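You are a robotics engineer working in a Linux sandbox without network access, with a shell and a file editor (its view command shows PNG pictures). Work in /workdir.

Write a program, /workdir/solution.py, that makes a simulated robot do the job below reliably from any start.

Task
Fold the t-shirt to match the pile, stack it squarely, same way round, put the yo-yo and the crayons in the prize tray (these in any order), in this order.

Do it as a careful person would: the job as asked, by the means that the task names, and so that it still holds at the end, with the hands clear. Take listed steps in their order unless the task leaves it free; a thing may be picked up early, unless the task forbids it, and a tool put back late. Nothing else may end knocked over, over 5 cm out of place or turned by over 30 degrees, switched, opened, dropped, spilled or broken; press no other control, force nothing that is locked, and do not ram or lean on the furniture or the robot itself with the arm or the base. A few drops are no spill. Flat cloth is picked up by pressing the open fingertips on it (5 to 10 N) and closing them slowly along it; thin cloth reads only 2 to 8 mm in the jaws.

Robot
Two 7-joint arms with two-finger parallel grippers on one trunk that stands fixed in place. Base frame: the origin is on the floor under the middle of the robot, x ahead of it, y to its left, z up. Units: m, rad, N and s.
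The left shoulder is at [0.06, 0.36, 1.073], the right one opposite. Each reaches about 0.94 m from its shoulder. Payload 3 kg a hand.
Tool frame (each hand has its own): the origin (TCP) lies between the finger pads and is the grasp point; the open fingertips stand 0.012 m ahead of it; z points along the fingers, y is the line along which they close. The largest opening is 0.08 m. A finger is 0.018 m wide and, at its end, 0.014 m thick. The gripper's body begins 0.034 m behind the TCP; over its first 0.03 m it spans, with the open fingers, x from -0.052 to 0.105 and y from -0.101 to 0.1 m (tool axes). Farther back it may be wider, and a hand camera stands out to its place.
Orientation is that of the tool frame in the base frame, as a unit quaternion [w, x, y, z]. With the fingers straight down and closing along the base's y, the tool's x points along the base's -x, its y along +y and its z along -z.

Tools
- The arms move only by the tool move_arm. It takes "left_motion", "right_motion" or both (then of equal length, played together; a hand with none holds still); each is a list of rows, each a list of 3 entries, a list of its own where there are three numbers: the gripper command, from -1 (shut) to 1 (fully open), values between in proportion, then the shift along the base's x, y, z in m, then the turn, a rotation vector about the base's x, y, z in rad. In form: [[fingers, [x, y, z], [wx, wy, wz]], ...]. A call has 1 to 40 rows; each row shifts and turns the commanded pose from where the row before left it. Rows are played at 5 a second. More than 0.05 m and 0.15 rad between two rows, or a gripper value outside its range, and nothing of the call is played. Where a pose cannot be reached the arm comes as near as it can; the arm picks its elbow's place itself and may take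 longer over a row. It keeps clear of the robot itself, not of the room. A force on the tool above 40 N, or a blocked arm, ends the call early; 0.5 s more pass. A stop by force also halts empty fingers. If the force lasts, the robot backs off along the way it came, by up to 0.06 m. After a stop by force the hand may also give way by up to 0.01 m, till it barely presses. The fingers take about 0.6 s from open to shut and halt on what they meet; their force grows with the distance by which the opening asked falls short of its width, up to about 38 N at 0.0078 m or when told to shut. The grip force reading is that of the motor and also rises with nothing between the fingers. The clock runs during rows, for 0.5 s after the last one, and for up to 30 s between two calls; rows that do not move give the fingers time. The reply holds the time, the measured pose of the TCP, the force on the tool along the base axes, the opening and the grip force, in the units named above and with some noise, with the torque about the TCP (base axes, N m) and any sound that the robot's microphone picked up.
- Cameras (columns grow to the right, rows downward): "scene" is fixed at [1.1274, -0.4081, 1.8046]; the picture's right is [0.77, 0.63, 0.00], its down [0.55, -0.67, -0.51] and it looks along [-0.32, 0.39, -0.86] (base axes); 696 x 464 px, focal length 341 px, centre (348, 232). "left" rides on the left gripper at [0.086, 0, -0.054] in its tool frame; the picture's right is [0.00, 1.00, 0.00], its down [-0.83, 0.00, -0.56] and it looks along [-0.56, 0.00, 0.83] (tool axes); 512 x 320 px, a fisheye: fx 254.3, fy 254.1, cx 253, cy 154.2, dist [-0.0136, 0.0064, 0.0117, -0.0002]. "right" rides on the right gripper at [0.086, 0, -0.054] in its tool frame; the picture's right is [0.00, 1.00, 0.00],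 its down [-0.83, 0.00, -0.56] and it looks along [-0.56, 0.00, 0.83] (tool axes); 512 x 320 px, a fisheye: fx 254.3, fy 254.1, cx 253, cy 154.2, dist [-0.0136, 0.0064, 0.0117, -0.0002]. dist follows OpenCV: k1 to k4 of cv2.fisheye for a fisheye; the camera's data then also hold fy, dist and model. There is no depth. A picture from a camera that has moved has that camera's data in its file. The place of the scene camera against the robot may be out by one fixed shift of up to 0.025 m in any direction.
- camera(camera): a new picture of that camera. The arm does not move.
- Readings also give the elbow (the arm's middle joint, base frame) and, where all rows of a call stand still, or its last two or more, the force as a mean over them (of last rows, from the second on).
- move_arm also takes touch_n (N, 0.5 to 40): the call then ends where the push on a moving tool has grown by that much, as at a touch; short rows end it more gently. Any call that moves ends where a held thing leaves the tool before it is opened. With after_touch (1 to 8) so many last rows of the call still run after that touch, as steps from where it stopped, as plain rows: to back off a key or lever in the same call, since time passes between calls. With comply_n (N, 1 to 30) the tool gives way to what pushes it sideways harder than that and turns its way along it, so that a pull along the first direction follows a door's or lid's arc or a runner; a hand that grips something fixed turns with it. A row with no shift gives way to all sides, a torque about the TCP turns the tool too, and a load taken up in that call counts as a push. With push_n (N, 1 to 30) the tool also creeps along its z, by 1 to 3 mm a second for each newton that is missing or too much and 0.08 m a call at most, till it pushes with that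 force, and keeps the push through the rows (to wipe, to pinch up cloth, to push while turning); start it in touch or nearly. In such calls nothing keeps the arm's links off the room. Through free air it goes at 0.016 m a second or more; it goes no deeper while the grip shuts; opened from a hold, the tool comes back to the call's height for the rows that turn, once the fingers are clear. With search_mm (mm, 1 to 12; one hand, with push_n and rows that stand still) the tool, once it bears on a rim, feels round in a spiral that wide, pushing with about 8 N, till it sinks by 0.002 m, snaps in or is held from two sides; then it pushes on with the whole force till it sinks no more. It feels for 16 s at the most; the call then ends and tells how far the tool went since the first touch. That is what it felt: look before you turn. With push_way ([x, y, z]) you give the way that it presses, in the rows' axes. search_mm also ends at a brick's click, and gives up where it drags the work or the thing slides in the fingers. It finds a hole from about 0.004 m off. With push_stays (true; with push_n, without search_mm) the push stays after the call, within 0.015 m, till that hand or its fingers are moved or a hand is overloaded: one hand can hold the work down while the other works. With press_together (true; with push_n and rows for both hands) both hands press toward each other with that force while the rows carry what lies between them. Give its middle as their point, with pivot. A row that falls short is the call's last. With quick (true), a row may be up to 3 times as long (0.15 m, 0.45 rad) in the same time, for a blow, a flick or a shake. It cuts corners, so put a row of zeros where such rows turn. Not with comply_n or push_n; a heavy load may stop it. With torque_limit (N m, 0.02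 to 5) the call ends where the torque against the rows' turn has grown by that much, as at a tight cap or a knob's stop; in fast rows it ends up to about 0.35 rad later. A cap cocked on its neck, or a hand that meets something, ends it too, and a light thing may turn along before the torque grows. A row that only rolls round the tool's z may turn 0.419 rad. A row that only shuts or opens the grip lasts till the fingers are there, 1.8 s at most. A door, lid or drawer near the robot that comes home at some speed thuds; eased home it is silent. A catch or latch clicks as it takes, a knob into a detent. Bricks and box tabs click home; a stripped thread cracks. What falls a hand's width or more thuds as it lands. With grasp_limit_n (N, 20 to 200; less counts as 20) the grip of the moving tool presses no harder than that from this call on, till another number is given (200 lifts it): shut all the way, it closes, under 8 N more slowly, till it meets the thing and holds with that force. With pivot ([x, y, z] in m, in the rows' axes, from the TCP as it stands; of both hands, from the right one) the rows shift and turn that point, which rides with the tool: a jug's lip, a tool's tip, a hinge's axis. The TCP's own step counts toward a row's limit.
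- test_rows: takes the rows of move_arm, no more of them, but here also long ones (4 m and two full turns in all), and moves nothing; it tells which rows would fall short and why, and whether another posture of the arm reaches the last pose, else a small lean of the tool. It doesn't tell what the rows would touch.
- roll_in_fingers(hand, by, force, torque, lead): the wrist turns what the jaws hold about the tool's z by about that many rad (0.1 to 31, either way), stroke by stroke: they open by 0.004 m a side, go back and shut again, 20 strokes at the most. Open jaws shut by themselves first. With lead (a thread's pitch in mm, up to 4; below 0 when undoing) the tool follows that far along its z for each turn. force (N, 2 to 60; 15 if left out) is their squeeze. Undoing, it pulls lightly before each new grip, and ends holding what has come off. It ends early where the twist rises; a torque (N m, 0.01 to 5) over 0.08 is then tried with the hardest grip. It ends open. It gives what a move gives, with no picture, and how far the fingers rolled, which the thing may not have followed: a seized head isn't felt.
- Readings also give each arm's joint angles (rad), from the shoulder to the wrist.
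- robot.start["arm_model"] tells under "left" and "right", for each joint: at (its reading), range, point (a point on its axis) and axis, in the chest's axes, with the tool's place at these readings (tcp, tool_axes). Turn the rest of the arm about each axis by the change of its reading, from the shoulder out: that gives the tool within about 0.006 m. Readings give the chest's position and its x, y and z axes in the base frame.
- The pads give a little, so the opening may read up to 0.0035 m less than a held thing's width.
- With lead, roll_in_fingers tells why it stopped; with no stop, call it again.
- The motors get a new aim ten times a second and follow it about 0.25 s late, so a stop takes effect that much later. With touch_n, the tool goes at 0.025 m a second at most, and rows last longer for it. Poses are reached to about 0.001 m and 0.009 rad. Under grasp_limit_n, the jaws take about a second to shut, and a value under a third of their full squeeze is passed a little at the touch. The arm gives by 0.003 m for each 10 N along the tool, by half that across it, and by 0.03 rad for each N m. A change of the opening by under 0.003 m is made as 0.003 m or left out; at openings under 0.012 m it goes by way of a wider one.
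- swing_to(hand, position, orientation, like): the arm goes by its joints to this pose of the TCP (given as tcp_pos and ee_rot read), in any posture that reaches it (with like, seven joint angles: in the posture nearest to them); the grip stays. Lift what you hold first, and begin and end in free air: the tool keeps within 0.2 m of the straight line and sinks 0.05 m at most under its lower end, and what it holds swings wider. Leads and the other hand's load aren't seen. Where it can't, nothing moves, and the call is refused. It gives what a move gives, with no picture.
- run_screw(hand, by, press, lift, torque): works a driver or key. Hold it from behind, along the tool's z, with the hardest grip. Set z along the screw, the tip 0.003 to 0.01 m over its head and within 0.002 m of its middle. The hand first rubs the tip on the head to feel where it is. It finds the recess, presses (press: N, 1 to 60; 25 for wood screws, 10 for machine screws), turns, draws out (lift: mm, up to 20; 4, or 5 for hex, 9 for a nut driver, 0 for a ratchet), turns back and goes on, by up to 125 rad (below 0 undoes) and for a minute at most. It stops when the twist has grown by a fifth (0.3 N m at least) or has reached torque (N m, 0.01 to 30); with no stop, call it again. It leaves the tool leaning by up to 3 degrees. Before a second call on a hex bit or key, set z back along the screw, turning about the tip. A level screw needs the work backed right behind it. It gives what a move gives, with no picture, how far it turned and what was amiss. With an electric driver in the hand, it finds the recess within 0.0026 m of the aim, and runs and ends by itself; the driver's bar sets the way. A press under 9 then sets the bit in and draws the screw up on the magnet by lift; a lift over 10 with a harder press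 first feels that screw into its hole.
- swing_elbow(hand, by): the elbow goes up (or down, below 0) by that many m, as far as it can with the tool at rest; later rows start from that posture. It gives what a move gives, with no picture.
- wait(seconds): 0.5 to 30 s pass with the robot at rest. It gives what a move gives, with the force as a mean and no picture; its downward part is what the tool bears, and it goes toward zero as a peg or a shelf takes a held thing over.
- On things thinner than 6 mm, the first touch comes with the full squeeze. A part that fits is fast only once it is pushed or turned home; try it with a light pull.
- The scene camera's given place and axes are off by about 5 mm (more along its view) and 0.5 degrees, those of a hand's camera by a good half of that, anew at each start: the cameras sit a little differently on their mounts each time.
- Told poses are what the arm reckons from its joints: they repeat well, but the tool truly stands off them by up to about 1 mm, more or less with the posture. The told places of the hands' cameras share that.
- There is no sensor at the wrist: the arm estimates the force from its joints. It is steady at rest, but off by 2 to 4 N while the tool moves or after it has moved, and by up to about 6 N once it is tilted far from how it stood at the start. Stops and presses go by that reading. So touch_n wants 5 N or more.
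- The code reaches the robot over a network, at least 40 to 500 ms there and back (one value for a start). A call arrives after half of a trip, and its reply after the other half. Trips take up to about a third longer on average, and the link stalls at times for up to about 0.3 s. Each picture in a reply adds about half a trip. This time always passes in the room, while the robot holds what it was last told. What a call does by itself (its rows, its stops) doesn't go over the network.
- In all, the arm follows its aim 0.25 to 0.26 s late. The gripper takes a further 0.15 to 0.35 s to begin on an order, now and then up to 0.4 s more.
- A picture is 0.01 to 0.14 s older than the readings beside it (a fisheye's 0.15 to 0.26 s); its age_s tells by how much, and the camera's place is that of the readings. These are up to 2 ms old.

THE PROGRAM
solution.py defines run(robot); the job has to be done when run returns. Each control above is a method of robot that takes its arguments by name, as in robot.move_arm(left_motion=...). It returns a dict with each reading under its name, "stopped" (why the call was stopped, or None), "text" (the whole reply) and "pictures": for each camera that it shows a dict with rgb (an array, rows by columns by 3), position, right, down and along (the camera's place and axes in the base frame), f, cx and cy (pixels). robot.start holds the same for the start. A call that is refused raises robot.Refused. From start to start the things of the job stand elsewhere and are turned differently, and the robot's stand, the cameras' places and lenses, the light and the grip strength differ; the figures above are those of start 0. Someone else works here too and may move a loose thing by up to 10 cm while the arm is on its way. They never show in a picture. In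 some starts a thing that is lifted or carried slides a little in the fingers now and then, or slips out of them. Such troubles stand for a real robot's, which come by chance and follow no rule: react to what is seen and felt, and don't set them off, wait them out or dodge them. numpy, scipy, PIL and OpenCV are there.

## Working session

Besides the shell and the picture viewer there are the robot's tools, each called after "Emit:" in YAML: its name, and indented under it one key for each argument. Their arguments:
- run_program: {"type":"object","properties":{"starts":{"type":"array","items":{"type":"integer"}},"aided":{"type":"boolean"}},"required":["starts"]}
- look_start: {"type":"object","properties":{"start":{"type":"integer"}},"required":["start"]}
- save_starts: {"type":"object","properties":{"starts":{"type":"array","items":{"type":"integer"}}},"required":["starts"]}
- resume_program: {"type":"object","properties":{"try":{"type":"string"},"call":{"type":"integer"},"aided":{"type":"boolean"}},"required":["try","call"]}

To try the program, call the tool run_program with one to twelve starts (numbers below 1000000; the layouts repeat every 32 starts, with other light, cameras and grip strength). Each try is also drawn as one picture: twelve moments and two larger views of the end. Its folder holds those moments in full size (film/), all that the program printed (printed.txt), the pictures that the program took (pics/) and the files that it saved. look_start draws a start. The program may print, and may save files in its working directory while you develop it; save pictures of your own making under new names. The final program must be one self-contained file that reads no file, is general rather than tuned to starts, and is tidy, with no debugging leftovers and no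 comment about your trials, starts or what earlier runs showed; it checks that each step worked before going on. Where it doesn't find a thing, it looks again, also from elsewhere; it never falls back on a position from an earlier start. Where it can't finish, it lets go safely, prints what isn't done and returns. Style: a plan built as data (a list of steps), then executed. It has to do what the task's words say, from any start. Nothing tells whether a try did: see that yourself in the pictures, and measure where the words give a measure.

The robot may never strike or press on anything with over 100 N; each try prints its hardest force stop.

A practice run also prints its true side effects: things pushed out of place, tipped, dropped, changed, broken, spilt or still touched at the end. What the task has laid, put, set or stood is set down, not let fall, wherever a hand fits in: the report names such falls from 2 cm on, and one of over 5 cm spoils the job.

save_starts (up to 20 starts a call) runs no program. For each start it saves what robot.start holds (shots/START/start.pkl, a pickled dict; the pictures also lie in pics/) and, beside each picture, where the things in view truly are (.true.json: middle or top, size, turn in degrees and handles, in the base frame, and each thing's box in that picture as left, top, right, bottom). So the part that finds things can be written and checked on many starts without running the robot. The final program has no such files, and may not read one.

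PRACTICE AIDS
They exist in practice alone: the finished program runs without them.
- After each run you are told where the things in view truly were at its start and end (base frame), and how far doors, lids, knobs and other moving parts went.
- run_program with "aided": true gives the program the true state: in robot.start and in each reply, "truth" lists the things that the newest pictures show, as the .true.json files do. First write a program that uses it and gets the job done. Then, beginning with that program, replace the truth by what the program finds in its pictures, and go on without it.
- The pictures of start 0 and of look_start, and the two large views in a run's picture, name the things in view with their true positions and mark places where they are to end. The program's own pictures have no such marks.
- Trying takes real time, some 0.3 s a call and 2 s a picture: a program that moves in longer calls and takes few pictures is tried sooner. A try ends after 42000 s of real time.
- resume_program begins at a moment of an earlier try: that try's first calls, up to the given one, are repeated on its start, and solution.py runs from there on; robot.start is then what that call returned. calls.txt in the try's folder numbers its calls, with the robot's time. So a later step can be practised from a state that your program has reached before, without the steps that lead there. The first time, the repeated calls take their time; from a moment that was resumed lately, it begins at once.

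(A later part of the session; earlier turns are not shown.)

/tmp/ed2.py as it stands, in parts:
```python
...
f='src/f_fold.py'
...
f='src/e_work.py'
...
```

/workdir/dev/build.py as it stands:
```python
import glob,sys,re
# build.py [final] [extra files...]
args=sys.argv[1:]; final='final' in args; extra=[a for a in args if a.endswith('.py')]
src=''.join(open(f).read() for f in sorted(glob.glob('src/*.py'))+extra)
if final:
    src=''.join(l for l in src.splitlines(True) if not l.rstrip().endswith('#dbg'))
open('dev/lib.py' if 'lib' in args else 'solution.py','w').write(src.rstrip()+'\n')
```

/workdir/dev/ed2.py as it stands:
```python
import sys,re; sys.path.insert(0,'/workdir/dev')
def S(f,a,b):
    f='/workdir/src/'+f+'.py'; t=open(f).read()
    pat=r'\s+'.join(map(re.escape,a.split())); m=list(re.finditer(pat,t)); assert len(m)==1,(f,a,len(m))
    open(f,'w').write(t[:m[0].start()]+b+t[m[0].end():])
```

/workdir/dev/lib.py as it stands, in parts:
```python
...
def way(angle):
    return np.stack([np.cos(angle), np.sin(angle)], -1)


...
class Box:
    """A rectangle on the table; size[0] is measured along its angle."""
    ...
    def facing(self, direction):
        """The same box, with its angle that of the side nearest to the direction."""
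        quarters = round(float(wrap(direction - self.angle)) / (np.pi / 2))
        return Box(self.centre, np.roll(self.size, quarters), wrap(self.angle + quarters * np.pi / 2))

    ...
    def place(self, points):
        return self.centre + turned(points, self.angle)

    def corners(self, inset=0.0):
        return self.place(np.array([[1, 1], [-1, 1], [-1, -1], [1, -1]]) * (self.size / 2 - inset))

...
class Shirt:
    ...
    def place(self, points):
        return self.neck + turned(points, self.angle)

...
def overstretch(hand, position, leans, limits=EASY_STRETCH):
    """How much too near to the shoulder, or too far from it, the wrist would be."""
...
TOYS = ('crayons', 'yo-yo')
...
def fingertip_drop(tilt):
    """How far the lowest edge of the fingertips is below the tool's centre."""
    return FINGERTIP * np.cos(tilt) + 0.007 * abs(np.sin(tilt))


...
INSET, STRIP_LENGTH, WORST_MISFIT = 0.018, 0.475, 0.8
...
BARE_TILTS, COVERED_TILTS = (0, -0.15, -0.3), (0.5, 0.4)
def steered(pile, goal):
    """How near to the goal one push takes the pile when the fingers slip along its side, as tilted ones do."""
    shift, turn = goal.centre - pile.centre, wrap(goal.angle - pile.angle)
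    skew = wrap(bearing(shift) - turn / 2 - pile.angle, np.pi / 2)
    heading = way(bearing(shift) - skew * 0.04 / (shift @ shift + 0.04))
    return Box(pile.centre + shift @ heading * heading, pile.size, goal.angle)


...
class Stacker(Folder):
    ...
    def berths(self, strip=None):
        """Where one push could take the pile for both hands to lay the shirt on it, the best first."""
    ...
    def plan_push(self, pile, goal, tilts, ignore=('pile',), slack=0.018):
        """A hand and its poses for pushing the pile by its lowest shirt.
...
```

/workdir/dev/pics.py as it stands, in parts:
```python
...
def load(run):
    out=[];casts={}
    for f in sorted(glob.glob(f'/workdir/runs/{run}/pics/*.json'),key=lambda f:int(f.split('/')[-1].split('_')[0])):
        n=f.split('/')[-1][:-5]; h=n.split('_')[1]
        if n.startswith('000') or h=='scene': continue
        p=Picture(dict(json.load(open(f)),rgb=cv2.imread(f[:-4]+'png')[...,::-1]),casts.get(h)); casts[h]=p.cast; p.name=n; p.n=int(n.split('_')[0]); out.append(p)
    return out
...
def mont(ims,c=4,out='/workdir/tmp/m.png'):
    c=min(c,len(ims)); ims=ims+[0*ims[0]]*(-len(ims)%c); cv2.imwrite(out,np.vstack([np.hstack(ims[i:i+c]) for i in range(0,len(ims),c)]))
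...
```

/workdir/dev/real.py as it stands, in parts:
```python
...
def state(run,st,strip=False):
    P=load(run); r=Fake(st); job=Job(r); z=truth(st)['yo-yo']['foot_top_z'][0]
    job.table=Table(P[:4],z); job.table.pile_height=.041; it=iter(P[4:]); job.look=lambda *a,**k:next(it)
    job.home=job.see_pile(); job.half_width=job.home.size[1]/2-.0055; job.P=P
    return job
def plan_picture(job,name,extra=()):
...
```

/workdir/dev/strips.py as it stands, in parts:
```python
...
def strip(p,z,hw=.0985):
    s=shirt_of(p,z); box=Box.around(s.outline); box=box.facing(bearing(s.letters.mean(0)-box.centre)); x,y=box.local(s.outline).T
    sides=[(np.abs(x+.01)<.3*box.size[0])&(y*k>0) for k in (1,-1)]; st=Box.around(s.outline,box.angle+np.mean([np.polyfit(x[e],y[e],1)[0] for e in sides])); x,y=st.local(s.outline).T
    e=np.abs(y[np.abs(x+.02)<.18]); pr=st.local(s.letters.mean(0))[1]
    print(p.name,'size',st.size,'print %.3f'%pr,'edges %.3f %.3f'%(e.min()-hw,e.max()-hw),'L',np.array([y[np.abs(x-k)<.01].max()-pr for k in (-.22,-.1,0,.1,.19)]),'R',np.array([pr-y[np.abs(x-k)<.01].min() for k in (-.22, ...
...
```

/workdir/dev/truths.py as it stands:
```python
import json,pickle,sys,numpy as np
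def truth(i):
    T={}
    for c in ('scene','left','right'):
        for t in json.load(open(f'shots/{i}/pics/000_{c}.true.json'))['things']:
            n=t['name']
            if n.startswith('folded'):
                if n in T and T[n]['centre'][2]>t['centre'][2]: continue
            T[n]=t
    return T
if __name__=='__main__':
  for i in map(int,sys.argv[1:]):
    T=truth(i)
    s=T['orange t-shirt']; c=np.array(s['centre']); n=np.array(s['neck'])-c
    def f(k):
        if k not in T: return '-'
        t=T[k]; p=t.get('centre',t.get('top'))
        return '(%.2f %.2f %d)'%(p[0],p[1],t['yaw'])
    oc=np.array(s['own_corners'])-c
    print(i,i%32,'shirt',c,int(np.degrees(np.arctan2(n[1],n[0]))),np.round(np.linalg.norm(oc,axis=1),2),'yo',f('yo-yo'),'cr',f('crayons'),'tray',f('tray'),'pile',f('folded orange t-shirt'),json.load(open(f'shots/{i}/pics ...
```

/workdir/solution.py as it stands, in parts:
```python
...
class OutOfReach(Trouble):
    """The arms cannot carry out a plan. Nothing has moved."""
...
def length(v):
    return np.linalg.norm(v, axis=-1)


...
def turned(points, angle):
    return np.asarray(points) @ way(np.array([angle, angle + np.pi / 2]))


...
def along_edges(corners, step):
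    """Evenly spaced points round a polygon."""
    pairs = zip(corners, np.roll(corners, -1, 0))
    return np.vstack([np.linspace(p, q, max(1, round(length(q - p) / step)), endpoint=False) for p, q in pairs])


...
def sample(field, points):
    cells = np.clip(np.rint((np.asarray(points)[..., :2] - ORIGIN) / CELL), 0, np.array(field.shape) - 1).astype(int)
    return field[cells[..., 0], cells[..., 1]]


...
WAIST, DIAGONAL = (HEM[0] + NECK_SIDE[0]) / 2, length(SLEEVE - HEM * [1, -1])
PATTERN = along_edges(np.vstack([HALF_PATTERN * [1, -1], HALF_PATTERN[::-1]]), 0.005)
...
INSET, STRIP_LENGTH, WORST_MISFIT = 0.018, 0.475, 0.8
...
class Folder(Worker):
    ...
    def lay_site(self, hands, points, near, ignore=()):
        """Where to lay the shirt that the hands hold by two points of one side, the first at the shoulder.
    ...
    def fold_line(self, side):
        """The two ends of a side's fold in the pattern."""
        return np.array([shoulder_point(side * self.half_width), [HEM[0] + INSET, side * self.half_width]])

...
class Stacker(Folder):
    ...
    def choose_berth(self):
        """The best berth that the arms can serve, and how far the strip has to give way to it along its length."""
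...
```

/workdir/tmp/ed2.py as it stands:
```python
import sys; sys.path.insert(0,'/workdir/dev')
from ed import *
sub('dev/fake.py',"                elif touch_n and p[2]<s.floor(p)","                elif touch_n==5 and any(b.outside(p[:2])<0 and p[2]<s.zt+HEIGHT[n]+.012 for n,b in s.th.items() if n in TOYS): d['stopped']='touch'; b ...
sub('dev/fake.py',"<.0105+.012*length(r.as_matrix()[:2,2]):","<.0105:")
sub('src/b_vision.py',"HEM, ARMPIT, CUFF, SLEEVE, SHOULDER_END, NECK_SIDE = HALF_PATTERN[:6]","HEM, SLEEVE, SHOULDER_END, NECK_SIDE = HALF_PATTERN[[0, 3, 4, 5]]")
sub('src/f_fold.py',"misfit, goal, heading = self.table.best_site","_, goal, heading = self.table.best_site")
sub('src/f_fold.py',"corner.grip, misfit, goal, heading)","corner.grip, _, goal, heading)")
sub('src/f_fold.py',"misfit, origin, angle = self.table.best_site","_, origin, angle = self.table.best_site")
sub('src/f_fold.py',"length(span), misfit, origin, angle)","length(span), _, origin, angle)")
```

View /workdir/tmp/m.png

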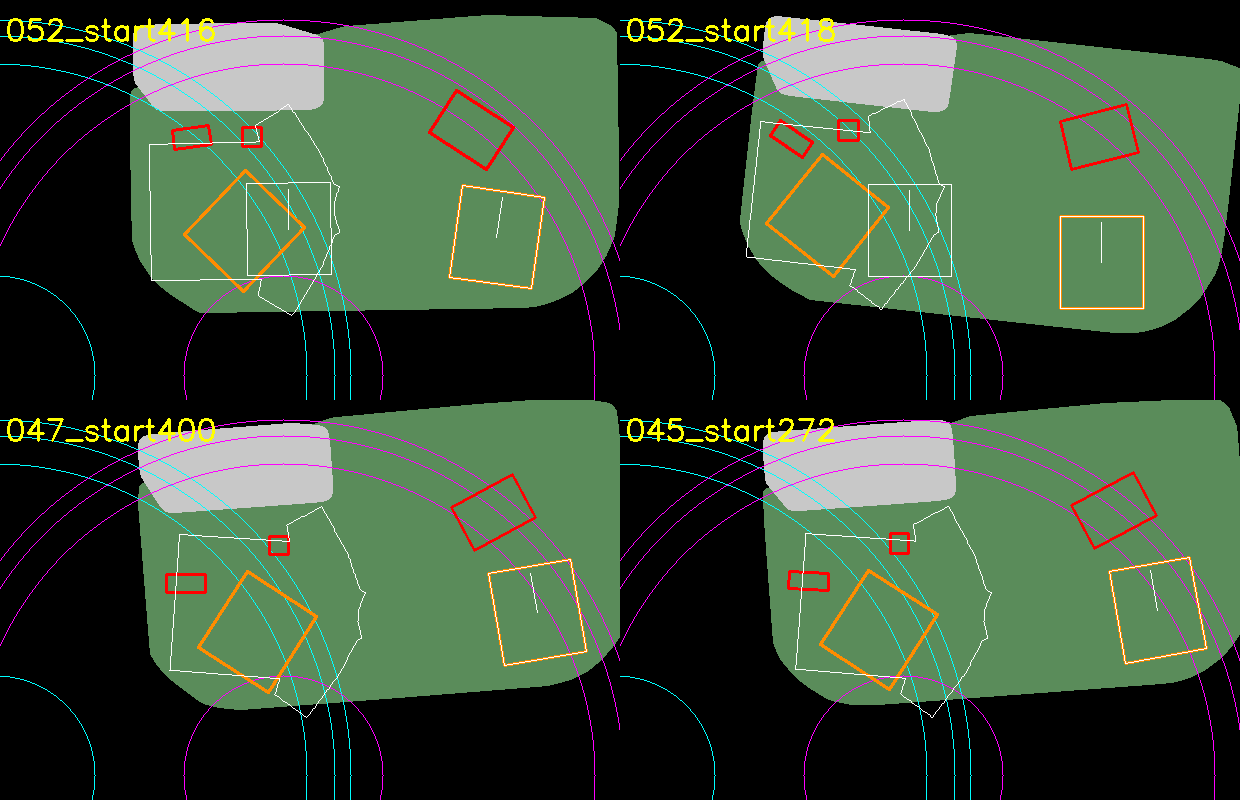

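```bash
cd /workdir && cat > tmp/a.py <<'E'
import sys; sys.path.insert(0,'/workdir/dev')
from real import *
job=state('047_start400',400); pile=job.home
real=job.plan_push; job.plan_push=lambda *a,**k:True
B=list(islice(job.berths(),0,150,10)); job.plan_push=real
ig=['pile',*TOYS]
for b in B:
    r=[]
    for push in (pile, b, BARE_TILTS), (b, steered(b, job.home), COVERED_TILTS):
        r.append(next((s for s in (0,.005,.01,.02,.03,.04,.06,.08,.1,.15) if job.plan_push(*push,ig,slack=s)),None))
    print(b.centre,round(b.angle,2),round(b.cost,2),b.corners()[:,1].max().round(3),r,steered(b,job.home).centre-job.home.centre)
print(job.plan_push(pile,B[0],BARE_TILTS,ig,slack=.2))
E
OMP_NUM_THREADS=1 python3 tmp/a.py
```

```text
pile Box(centre=array([ 0.467, -0.995]), size=array([0.235, 0.208]), angle=np.float64(0.16770080180467328))
[ 0.447 -0.415] 0.32 0.74 -0.28 [0.06, 0] [0.013 0.001]
[ 0.447 -0.435] 0.32 0.76 -0.3 [0.06, 0] [0.013 0.001]
[ 0.467 -0.375] 0.32 0.78 -0.24 [0.06, 0] [0.014 0.   ]
[ 0.407 -0.455] 0.32 0.79 -0.32 [0.06, 0] [0.008 0.001]
[ 0.447 -0.455] 0.32 0.81 -0.32 [0.06, 0] [0.013 0.001]
[ 0.427 -0.475] 0.32 0.83 -0.34 [0.06, 0] [0.011 0.001]
[ 0.407 -0.375] 0.32 0.84 -0.24 [0.06, 0] [0.008 0.001]
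[ 0.427 -0.375] -0.13 0.86 -0.257 [0.06, 0] [-0.003 -0.   ]
[ 0.387 -0.375] 0.17 0.89 -0.253 [0.06, 0] [0.002 0.   ]
[ 0.387 -0.395] -0.13 1.06 -0.277 [0.06, 0] [-0.007 -0.001]
('right', array([[ 0.47 , -1.135,  0.833,  1.693,  0.3  , -0.566],
       [ 0.47 , -1.135,  0.753,  1.693, -0.   ,  0.   ],
       [ 0.466, -1.11 ,  0.753,  1.693, -0.   ,  0.   ],
       [ 0.466, -1.014,  0.753,  1.718, -0.   ,  0.   ],
       [ 0.465, -0.917,  0.753,  1.743, -0.   ,  0.   ],
       [ 0.465, -0.82 ,  0.753,  1.768, -0.   ,  0.   ],
       [ 0.464, -0.723,  0.753,  1.793, -0.   ,  0.   ],
       [ 0.464, -0.626,  0.753,  1.818, -0.   ,  0.   ],
       [ 0.463, -0.529,  0.753,  1.843, -0.   ,  0.   ],
       [ 0.471, -0.553,  0.753,  1.843, -0.   ,  0.   ],
       [ 0.471, -0.553,  0.833,  1.843,  0.   ,  0.   ]]))
```

```bash
cd /workdir && cat > tmp/a.py <<'E'
import sys; sys.path.insert(0,'/workdir/dev')
from lib import *
pile=Box(np.array([.47,-.995]),np.array([.233,.206]),.173); face=pile.facing(np.pi/2)
for off in (0,.012,.025):
  for aside in (0,.025,.045):
    p=face.place([-face.size[0]/2-.009-off,aside])
    print(off,aside,p,[round(float(overstretch('right',np.r_[p,.739+.002+fingertip_drop(t)],t*way(face.angle-.045))),3) for t in (0,-.3,-.4,-.45,-.5,-.6)])
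E
python3 tmp/a.py; grep -h "^push" runs/04[2468]_*/log.txt runs/03[123]_*/log.txt | awk '{print}' | python3 -c "
import sys,re,numpy as np,collections
c=collections.Counter()
for l in sys.stdin:
    v=np.array(re.findall(r'-?\d+\.\d*',l),float); d=v[6:8]-v[:2]; c[round(np.hypot(*v[4:6])*np.sign(d@v[4:6]),2)]+=1
print(c)"; grep -l "drag_strip\|drag_stri" runs/*/log.txt | wc -l; grep -H "^berth Box.*\] \[" runs/0[34]*/log.txt | sed 's/Box(centre=array//; s/size=.*angle=np.float64//' | python3 -c "
import sys,re,numpy as np
for l in sys.stdin:
    m=re.search(r'\)\) \[(.*?)\]',l)
    if m:
        v=np.array(m.group(1).split(),float)
        if np.hypot(*v)>.1: print(l[:110].strip())"
```

```text
0 0 [ 0.489 -1.105] [0.085, 0.039, 0.027, 0.021, 0.017, 0.009]
0 0.025 [ 0.465 -1.11 ] [0.077, 0.03, 0.018, 0.013, 0.008, 0.0]
0 0.045 [ 0.445 -1.113] [0.071, 0.024, 0.011, 0.006, 0.001, 0.0]
0.012 0 [ 0.491 -1.117] [0.097, 0.05, 0.037, 0.032, 0.027, 0.02]
0.012 0.025 [ 0.467 -1.121] [0.088, 0.041, 0.029, 0.024, 0.019, 0.011]
0.012 0.045 [ 0.447 -1.125] [0.082, 0.035, 0.023, 0.017, 0.012, 0.005]
0.025 0 [ 0.494 -1.13 ] [0.109, 0.061, 0.049, 0.044, 0.039, 0.031]
0.025 0.025 [ 0.469 -1.134] [0.101, 0.053, 0.041, 0.035, 0.031, 0.023]
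0.025 0.045 [ 0.449 -1.138] [0.095, 0.047, 0.035, 0.029, 0.024, 0.017]
Counter({np.float64(0.5): 73, np.float64(0.0): 65, np.float64(-0.15): 3, np.float64(-0.3): 1})
27
runs/032_start216/log.txt:berth ([ 0.569, -0.337]), (0.4477929052465963)) [0.008 0.12 ] [np.float64(0.58), np.
runs/032_start336/log.txt:berth ([ 0.441, -0.395]), (0.15388881615368177)) [0.018 0.159] [np.float64(0.75), np
runs/032_start360/log.txt:berth ([ 0.433, -0.425]), (0.2940575590034933)) [-0.008  0.16 ] [np.float64(0.88), n
runs/033_start232/log.txt:berth ([ 0.43 , -0.446]), (0.29634884293685637)) [-0.016  0.159] [np.float64(0.89),
runs/033_start360/log.txt:berth ([ 0.433, -0.446]), (0.30578715241912446)) [-0.001  0.16 ] [np.float64(0.88),
runs/044_start256/log.txt:berth ([ 0.674, -0.231]), (0.307807171497944)) [0.014 0.119] [np.float64(0.65), np.f
runs/044_start264/log.txt:berth ([ 0.434, -0.448]), (0.30803346221957906)) [-0.034  0.156] [np.float64(0.89)]
runs/046_start282/log.txt:berth ([ 0.434, -0.408]), (0.18644244668529195)) [0.032 0.116] [np.float64(0.66), np
runs/046_start283/log.txt:berth ([ 0.465, -0.395]), (0.2542863090074926)) [-0.014  0.119] [np.float64(0.53), n
runs/046_start289/log.txt:berth ([ 0.498, -0.371]), (0.1920473646437971)) [0.04  0.155] [np.float64(0.78), np.
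```

```bash
cd /workdir && python3 - <<'E'
import sys; sys.path.insert(0,'dev')
from ed2 import S
S('g_stack','BARE_TILTS, COVERED_TILTS = (0, -0.15, -0.3), (0.5, 0.4)','BARE_TILTS, COVERED_TILTS = (0, -0.15, -0.3, -0.5), (0.5, 0.4)')
S('g_stack','''return np.r_[place, self.table.z + 0.002 + fingertip_drop(tilt) + up, yaw + angle - face.angle,
                         tilt * way(angle - slant)]''','''height = np.interp(tilt, (-0.5, -0.3), (0.006, 0.002)) + fingertip_drop(tilt) + up
            return np.r_[place, self.table.z + height, yaw + angle - face.angle, tilt * way(angle - slant)]''')
S('g_stack','''for aside, camera_high, tilt, (hand, yaw) in product(asides, (True, False), tilts, hands):''','''choices = sorted(product(asides, (True, False), tilts, hands), key=lambda choice: choice[2] == BARE_TILTS[-1])
        for aside, camera_high, tilt, (hand, yaw) in choices:''')
S('g_stack','''pushes = (pile, berth, BARE_TILTS), (berth, steered(berth, self.home), COVERED_TILTS)
            if berth is pile or all(self.plan_push(*push, ignore, slack=0.005) for push in pushes):''','''if berth is pile or (self.plan_push(pile, berth, BARE_TILTS, ignore) and
                                 self.plan_push(berth, steered(berth, self.home), COVERED_TILTS, ignore, slack=0.005)):''')
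S('g_stack','''for distance in np.arange(0, 0.18, 0.04):''','''distances = np.arange(0, 0.3, 0.04)
        waist_from_edge = sample(self.table.from_edge, strip.centre + np.outer(distances, away))
        for distance in np.unique(np.clip(distances + waist_from_edge - 0.055, 0, distances).round(2)):''')
S('g_stack','''"""The best berth that the arms can serve, and how far the strip has to give way to it along its length."""''','''"""The best berth that the arms can serve, and how far the strip has to give way to it along its length.

        One end may hang over the table's edge."""''')
E
python3 dev/build.py lib >/dev/null; cp old/solution_final_040.py solution.py
cat > tmp/a.py <<'E'
import sys,time; sys.path.insert(0,'/workdir/dev')
from real import *
ims=[]
for run,st in (('052_start416',416),('052_start418',418),('047_start400',400),('045_start272',400)):
    job=state(run,st); t=time.time(); job.berth=next(job.berths(),None); print(run,job.berth,time.time()-t)
    m,neck,a=job.lay_site(('right','left'),job.fold_line(-1),job.home.centre,TOYS); print(m,neck,a)
    if job.berth: print(job.plan_push(job.home,job.berth,BARE_TILTS,['pile',*TOYS])[1][:3])
    for n,p in zip(TOYS,([.6,-.62],[.7,-.62])): job.table.things[n].centre=np.array(p)
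    job.strip=Box(neck+WAIST*way(a),np.array([.475,.2]),a); job.shirt=type('S',(),{'outline':along_edges(job.strip.corners(),.005)}); job.table.things['shirt']=job.strip
    try:
        t=time.time(); job.berth,sh=job.choose_berth(); print(time.time()-t); job.strip.centre+=sh
    except Trouble as e: print(e)
    ims.append(plan_picture(job,run,[neck+turned(PATTERN,a)]))
mont(ims,2)
E
OMP_NUM_THREADS=1 python3 tmp/a.py | cut -c1-250
```

```text
pile Box(centre=array([ 0.406, -0.893]), size=array([0.231, 0.208]), angle=np.float64(-0.13906534527592118))
052_start416 Box(centre=array([ 0.426, -0.373]), size=array([0.231, 0.208]), angle=np.float64(0.010934654724078813)) 0.10614013671875
0.6470513327323455 [ 0.475 -0.495] 4.728012709323775
[[ 0.392 -1.031  0.829  1.387  0.     0.   ]
 [ 0.392 -1.031  0.749  1.387  0.     0.   ]
 [ 0.395 -1.006  0.749  1.387  0.     0.   ]]
   path cost [(np.float64(1.06), 0.4, 0.4)]
  1 test [array([-3.126, -0.4  , -0.006]), array([0.016, 0.4  , 0.006])] every row is in reach
berth Box(centre=array([ 0.426, -0.433]), size=array([0.231, 0.208]), angle=np.float64(0.3109346547240788)) [-0.003  0.22 ] [np.float64(1.0), np.float64(0.96), np.float64(1.01), np.float64(1.14), np.float64(0.94), np.float64(0.99), np.float64(1.02)]
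2.0278823375701904
pile Box(centre=array([ 0.342, -0.856]), size=array([0.23 , 0.208]), angle=np.float64(0.0))
052_start418 Box(centre=array([ 0.422, -0.376]), size=array([0.23 , 0.208]), angle=np.float64(0.0)) 0.09769797325134277
0.6523743298015964 [ 0.475 -0.45 ] 4.603649316757609
[[ 0.325 -0.994  0.833  1.526  0.     0.   ]
 [ 0.325 -0.994  0.753  1.526  0.     0.   ]
 [ 0.325 -0.969  0.753  1.526  0.     0.   ]]
   path cost [(np.float64(1.18), 0.42, 0.5)]
  1 test [array([-3.25 , -0.398,  0.043]), array([-0.109,  0.398, -0.043])] every row is in reach
berth Box(centre=array([ 0.422, -0.376]), size=array([0.23 , 0.208]), angle=np.float64(0.0)) [0.022 0.199] [np.float64(0.93), np.float64(0.91), np.float64(0.97), np.float64(0.89), np.float64(0.95), np.float64(0.98)]
1.8459794521331787
pile Box(centre=array([ 0.467, -0.995]), size=array([0.235, 0.208]), angle=np.float64(0.16770080180467328))
047_start400 Box(centre=array([ 0.447, -0.415]), size=array([0.235, 0.208]), angle=np.float64(0.3177008018046733)) 0.12393307685852051
0.8218673369445516 [ 0.46 -0.54] 4.641930952565009
[[ 0.445 -1.133  0.839  1.693  0.075 -0.523]
 [ 0.445 -1.133  0.759  1.693  0.061 -0.496]
 [ 0.442 -1.115  0.759  1.693  0.061 -0.496]]
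there is no room for the pile where both hands reach
pile Box(centre=array([ 0.473, -0.996]), size=array([0.232, 0.204]), angle=np.float64(0.1790395763303354))
045_start272 None 2.5614726543426514
0.6142062989865572 [ 0.46 -0.57] 4.636576891897622
there is no room for the pile where both hands reach
```

View /workdir/tmp/m.png

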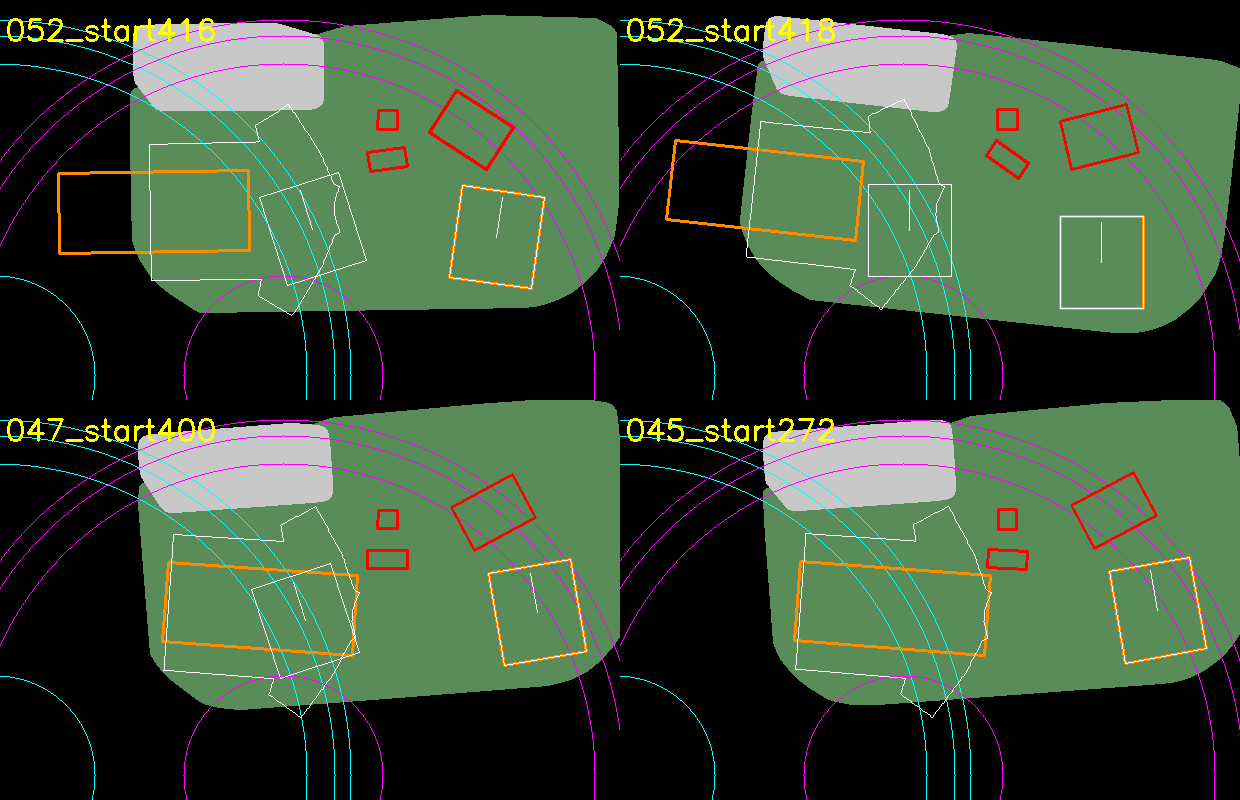

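```bash
cd /workdir && python3 - <<'E'
import sys; sys.path.insert(0,'dev')
from ed2 import S
S('g_stack','off * (1 + tilt / 2)','off * (1 + min(tilt, tilt / 2))')
S('g_stack','waist_from_edge - 0.055','waist_from_edge - 0.04')
S('f_fold','0.5 * along + np.maximum(along - 0.17, 0)','0.5 * along + 0.5 * np.maximum(along - 0.17, 0)')
S('f_fold','0.018, 0.475, 0.8','0.018, 0.475, 0.95')
E
python3 dev/build.py lib >/dev/null; cp old/solution_final_040.py solution.py
sed -i 's/\[.6,-.62\],\[.7,-.62\]/[.68,-.62],[.76,-.62]/' tmp/a.py; OMP_NUM_THREADS=1 python3 tmp/a.py | cut -c1-250 | grep -v "^ \|^\[\|^pile"; grep -h "plan_lay" runs/04[2468]_*/log.txt | awk '{printf "%.1f\n",$4}' | sort -n | uniq -c | head -30
```

```text
052_start416 Box(centre=array([ 0.426, -0.373]), size=array([0.231, 0.208]), angle=np.float64(0.010934654724078813)) 0.09367513656616211
0.5993131416429106 [ 0.475 -0.495] 4.728012709323775
berth Box(centre=array([ 0.426, -0.453]), size=array([0.231, 0.208]), angle=np.float64(0.3109346547240788)) [-0.003  0.2  ] [np.float64(1.0), np.float64(0.96), np.float64(1.01), np.float64(1.14), np.float64(0.96), np.float64(1.0), np.float64(1.02)]
1.974914789199829
052_start418 Box(centre=array([ 0.422, -0.376]), size=array([0.23 , 0.208]), angle=np.float64(0.0)) 0.10448002815246582
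0.605044820288369 [ 0.46  -0.495] 4.603649316757609
berth Box(centre=array([ 0.382, -0.436]), size=array([0.23 , 0.208]), angle=np.float64(0.15)) [0.022 0.199] [np.float64(0.97), np.float64(0.95), np.float64(1.03), np.float64(0.96), np.float64(1.0), np.float64(1.03), np.float64(0.95), np.float64(1.01)
2.2918052673339844
047_start400 Box(centre=array([ 0.447, -0.415]), size=array([0.235, 0.208]), angle=np.float64(0.3177008018046733)) 0.11753630638122559
0.7511816077329357 [ 0.46  -0.555] 4.641930952565009
berth Box(centre=array([ 0.387, -0.435]), size=array([0.235, 0.208]), angle=np.float64(0.16770080180467328)) [0.018 0.259] [np.float64(1.12), np.float64(1.1), np.float64(1.17)]
2.637073040008545
045_start272 Box(centre=array([ 0.433, -0.396]), size=array([0.232, 0.204]), angle=np.float64(0.1790395763303354)) 0.12258768081665039
0.8436129431485108 [ 0.475 -0.54 ] 4.636576891897622
berth Box(centre=array([ 0.433, -0.456]), size=array([0.232, 0.204]), angle=np.float64(0.3290395763303354)) [0.018 0.239] [np.float64(1.09)]
2.0085246562957764
     57 0.0
     11 0.1
      4 0.2
      5 0.3
      1 0.4
      2 0.5
```

View /workdir/tmp/m.png

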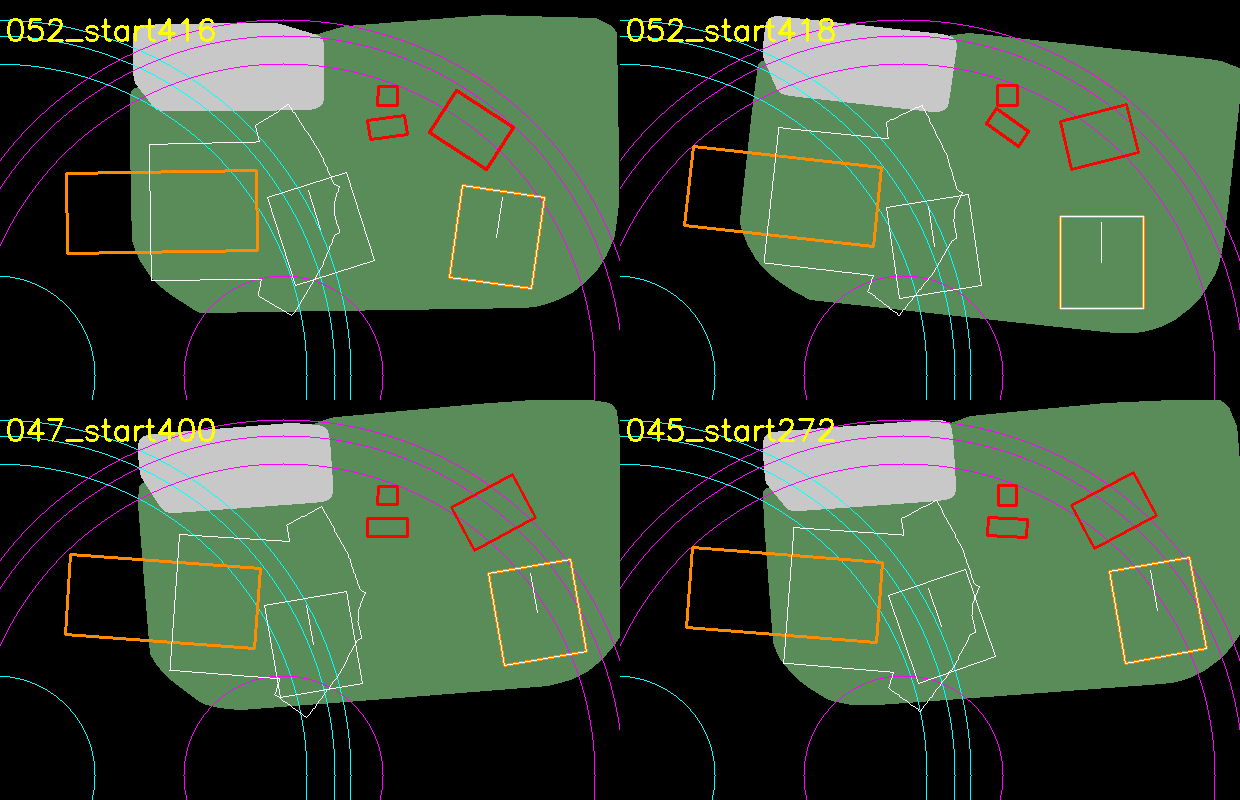

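```bash
cd /workdir && python3 - <<'E'
import sys; sys.path.insert(0,'dev')
from ed2 import S
S('g_stack','''distances = np.arange(0, 0.3, 0.04)
        waist_from_edge = sample(self.table.from_edge, strip.centre + np.outer(distances, away))''','''distances, waist = np.arange(0, 0.3, 0.04), strip.centre + away * (STRIP_LENGTH - strip.size[0]) / 2
        waist_from_edge = sample(self.table.from_edge, waist + np.outer(distances, away))''')
E
python3 dev/build.py lib >/dev/null; cp old/solution_final_040.py solution.py; cat dev/force.py
cat > tmp/b.py <<'E'
import sys,time,pickle,glob,os; sys.path.insert(0,'/workdir/dev')
import lib; from lib import *
import fake
from multiprocessing import Pool
def one(f):
    job=pickle.load(open(f,'rb'))
    if not job.stacking: return None
    p=job.table.things['pile']
    r=[job.lay_site(h,job.fold_line(s),p.centre)[0] for h,s in ((('right','left'),-1),(('right','left'),1),(('left','right'),1))]
    return '%s %s'%(f.split('/')[1],np.round(r,2))
if __name__=='__main__':
    cv2.setNumThreads(1)
    with Pool(2) as p:
        for l in p.imap(one,['tmp/f_start%d/job.pkl'%s for s in (1,2,16,34,40,41,58,59,72,417,1054,1122,229,26,27)]): print(l)
E
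OMP_NUM_THREADS=1 python3 tmp/b.py; grep -H "plan_lay\|STEP see that it lies" runs/046_start28[239]/log.txt | cut -c1-120
```

```text
def fail_once(step):
    action, left = step.action, [1]

    def wrapped(job):
        first = left and left.pop()
        action(job)
        if first:
            raise Trouble('forced')
    step.action = wrapped


fail_once(next(step for step in PLAN if step.action is Job.check_stack))
f_start1 [0.12 0.08 0.1 ]
f_start2 [0.17 0.14 0.16]
f_start16 [0.16 0.1  0.08]
f_start34 [0.45 0.58 0.48]
f_start40 [0.89 0.87 0.89]
f_start41 [0.03 0.04 0.03]
f_start58 [0.06 0.05 0.05]
f_start59 [0.06 0.09 0.08]
f_start72 [0.77 0.77 0.8 ]
runs/046_start282/log.txt:plan_lay ('right', 'left') 0.12987713141835286 [ 0.475 -0.375] -1.762438845179921 [-0.982  0.1
runs/046_start282/log.txt:STEP see that it lies neatly
runs/046_start282/log.txt:plan_lay ('right', 'left') 0.3707029613613237 [ 0.595 -0.315] -1.4624388451799204 [0.994 0.108
runs/046_start282/log.txt:plan_lay ('right', 'left') 0.4880865770068824 [ 0.505 -0.3  ] -1.762438845179921 [-0.982  0.19
runs/046_start282/log.txt:STEP see that it lies neatly
runs/046_start283/log.txt:plan_lay ('right', 'left') 0.07199785484510467 [ 0.49  -0.345] -1.44533268563477 [-0.992 -0.12
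runs/046_start283/log.txt:STEP see that it lies neatly
runs/046_start283/log.txt:plan_lay ('right', 'left') 0.19541288267055876 [ 0.58 -0.24] -1.2953326856347687 [0.962 0.272]
runs/046_start283/log.txt:plan_lay ('right', 'left') 0.27432753538299337 [ 0.52 -0.27] -1.44533268563477 [-0.992 -0.125]
runs/046_start283/log.txt:plan_lay ('right', 'left') 0.18920719382330575 [ 0.58 -0.24] -1.2953326856347687 [0.962 0.272]
runs/046_start283/log.txt:plan_lay ('right', 'left') 0.2725783599793438 [ 0.52 -0.27] -1.44533268563477 [-0.992 -0.125]
runs/046_start283/log.txt:plan_lay ('right', 'left') 0.1823736502554838 [ 0.58 -0.24] -1.2953326856347687 [0.962 0.272]
runs/046_start283/log.txt:plan_lay ('right', 'left') 0.2702224801095179 [ 0.52 -0.27] -1.44533268563477 [-0.992 -0.125]
runs/046_start283/log.txt:STEP see that it lies neatly
runs/046_start289/log.txt:plan_lay ('right', 'left') 0.2339928562198142 [ 0.52  -0.345] -1.7770749127407237 [-0.979  0.2
runs/046_start289/log.txt:STEP see that it lies neatly
runs/046_start289/log.txt:STEP see that it lies neatlymultiprocessing.pool.RemoteTraceback: 
"""
Traceback (most recent call last):
  File "/workdir/tmp/b.py", line 6, in one
    job=pickle.load(open(f,'rb'))
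                    ~~~~^^^^^^^^
FileNotFoundError: [Errno 2] No such file or directory: 'tmp/f_start417/job.pkl'
"""

The above exception was the direct cause of the following exception:

Traceback (most recent call last):
  File "/workdir/tmp/b.py", line 14, in <module>
    for l in p.imap(one,['tmp/f_start%d/job.pkl'%s for s in (1,2,16,34,40,41,58,59,72,417,1054,1122,229,26,27)]): print(l)
             ~~~~~~^^^^^^^^^^^^^^^^^^^^^^^^^^^^^^^^^^^^^^^^^^^^^^^^^^^^^^^^^^^^^^^^^^^^^^^^^^^^^^^^^^^^^^^^^^^^^
FileNotFoundError: [Errno 2] No such file or directory: 'tmp/f_start417/job.pkl'
```

```bash
cd /workdir && python3 - <<'E'
import sys; sys.path.insert(0,'dev')
from ed2 import S
S('g_stack','''_, neck, angle = self.lay_site(('right', 'left'), self.fold_line(-1), pile.centre)''','''misfit, neck, angle = self.lay_site(('right', 'left'), self.fold_line(-1), pile.centre)
        if misfit > 0.75 * WORST_MISFIT:
            raise OutOfReach('there is no room beside the pile to fold the shirt again')''')
E
python3 dev/build.py lib >/dev/null; cp old/solution_final_040.py solution.py; OMP_NUM_THREADS=1 python3 dev/t_fake.py 416 226 1008 72 | cut -c1-400; grep -h "^berth\|plan_lay" tmp/f_start{416,226,1008,72}/log.txt | cut -c1-170
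```

```text
416 27s sim440 cr17 yr17 diag!crayons flat!leaf side strip one!edge turned cr21 yr21 toys2 off[0.013 0.005] All done.
226 29s sim452 cr17 yr17 diag flat side strip one!edge turned cr17 cr21 yr21 toys2 off[0.014 0.004] All done.
1008 34s sim464 cr17 yr17 diag flat!leaf side strip one!edge turned cr17 cr21 cr25 yr21 toys2 off[0.014 0.006] Trouble: the pile is not back in its place|Trouble: the pile is not back in its place|Trouble: the pile is not back in its place|Trouble: the pile is not back in its place|Trouble: the pile is not back in its place|Not done: slide the pile back
72 27s sim421 cr17 yr17 diag flat side strip one!edge turned cr21 yr21 toys2 off[0.013 0.004] All done.
berth Box(centre=array([ 0.437, -0.387]), size=array([0.24 , 0.215]), angle=np.float64(0.11853861330429502))
plan_lay ('right', 'left') 0.38017369267684775 [ 0.49  -0.465] -1.4427708678974671 [-0.992 -0.128]
berth Box(centre=array([ 0.397, -0.447]), size=array([0.24 , 0.215]), angle=np.float64(0.268538613304295)) [-0.021  0.199] [np.float64(1.04), np.float64(1.0), np.float64(
berth Box(centre=array([ 0.428, -0.357]), size=array([0.24 , 0.215]), angle=np.float64(-0.03345369750719396))
plan_lay ('right', 'left') 0.39224733064727646 [ 0.505 -0.465] -1.5566629492855233 [-1.    -0.014]
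berth Box(centre=array([ 0.428, -0.437]), size=array([0.24 , 0.215]), angle=np.float64(0.26654630249280603)) [0.001 0.2  ] [np.float64(0.98), np.float64(0.93), np.float64
berth Box(centre=array([ 0.446, -0.405]), size=array([0.24 , 0.214]), angle=np.float64(0.20539773052144739))
plan_lay ('right', 'left') 0.508244999353988 [ 0.475 -0.495] -1.52362105379453 [-0.999 -0.047]
berth Box(centre=array([ 0.386, -0.445]), size=array([0.24 , 0.214]), angle=np.float64(0.20539773052144739)) [-0.005  0.22 ] [np.float64(1.07), np.float64(1.06), np.float
berth Box(centre=array([ 0.441, -0.418]), size=array([0.238, 0.214]), angle=np.float64(0.35502846133878874))
plan_lay ('right', 'left') 0.11776062701485823 [ 0.49  -0.405] -1.5707963267948966 [-1.  0.]
berth Box(centre=array([ 0.441, -0.438]), size=array([0.238, 0.214]), angle=np.float64(0.35502846133878874)) [0.002 0.16 ] [np.float64(0.87), np.float64(0.8), np.float64(
```

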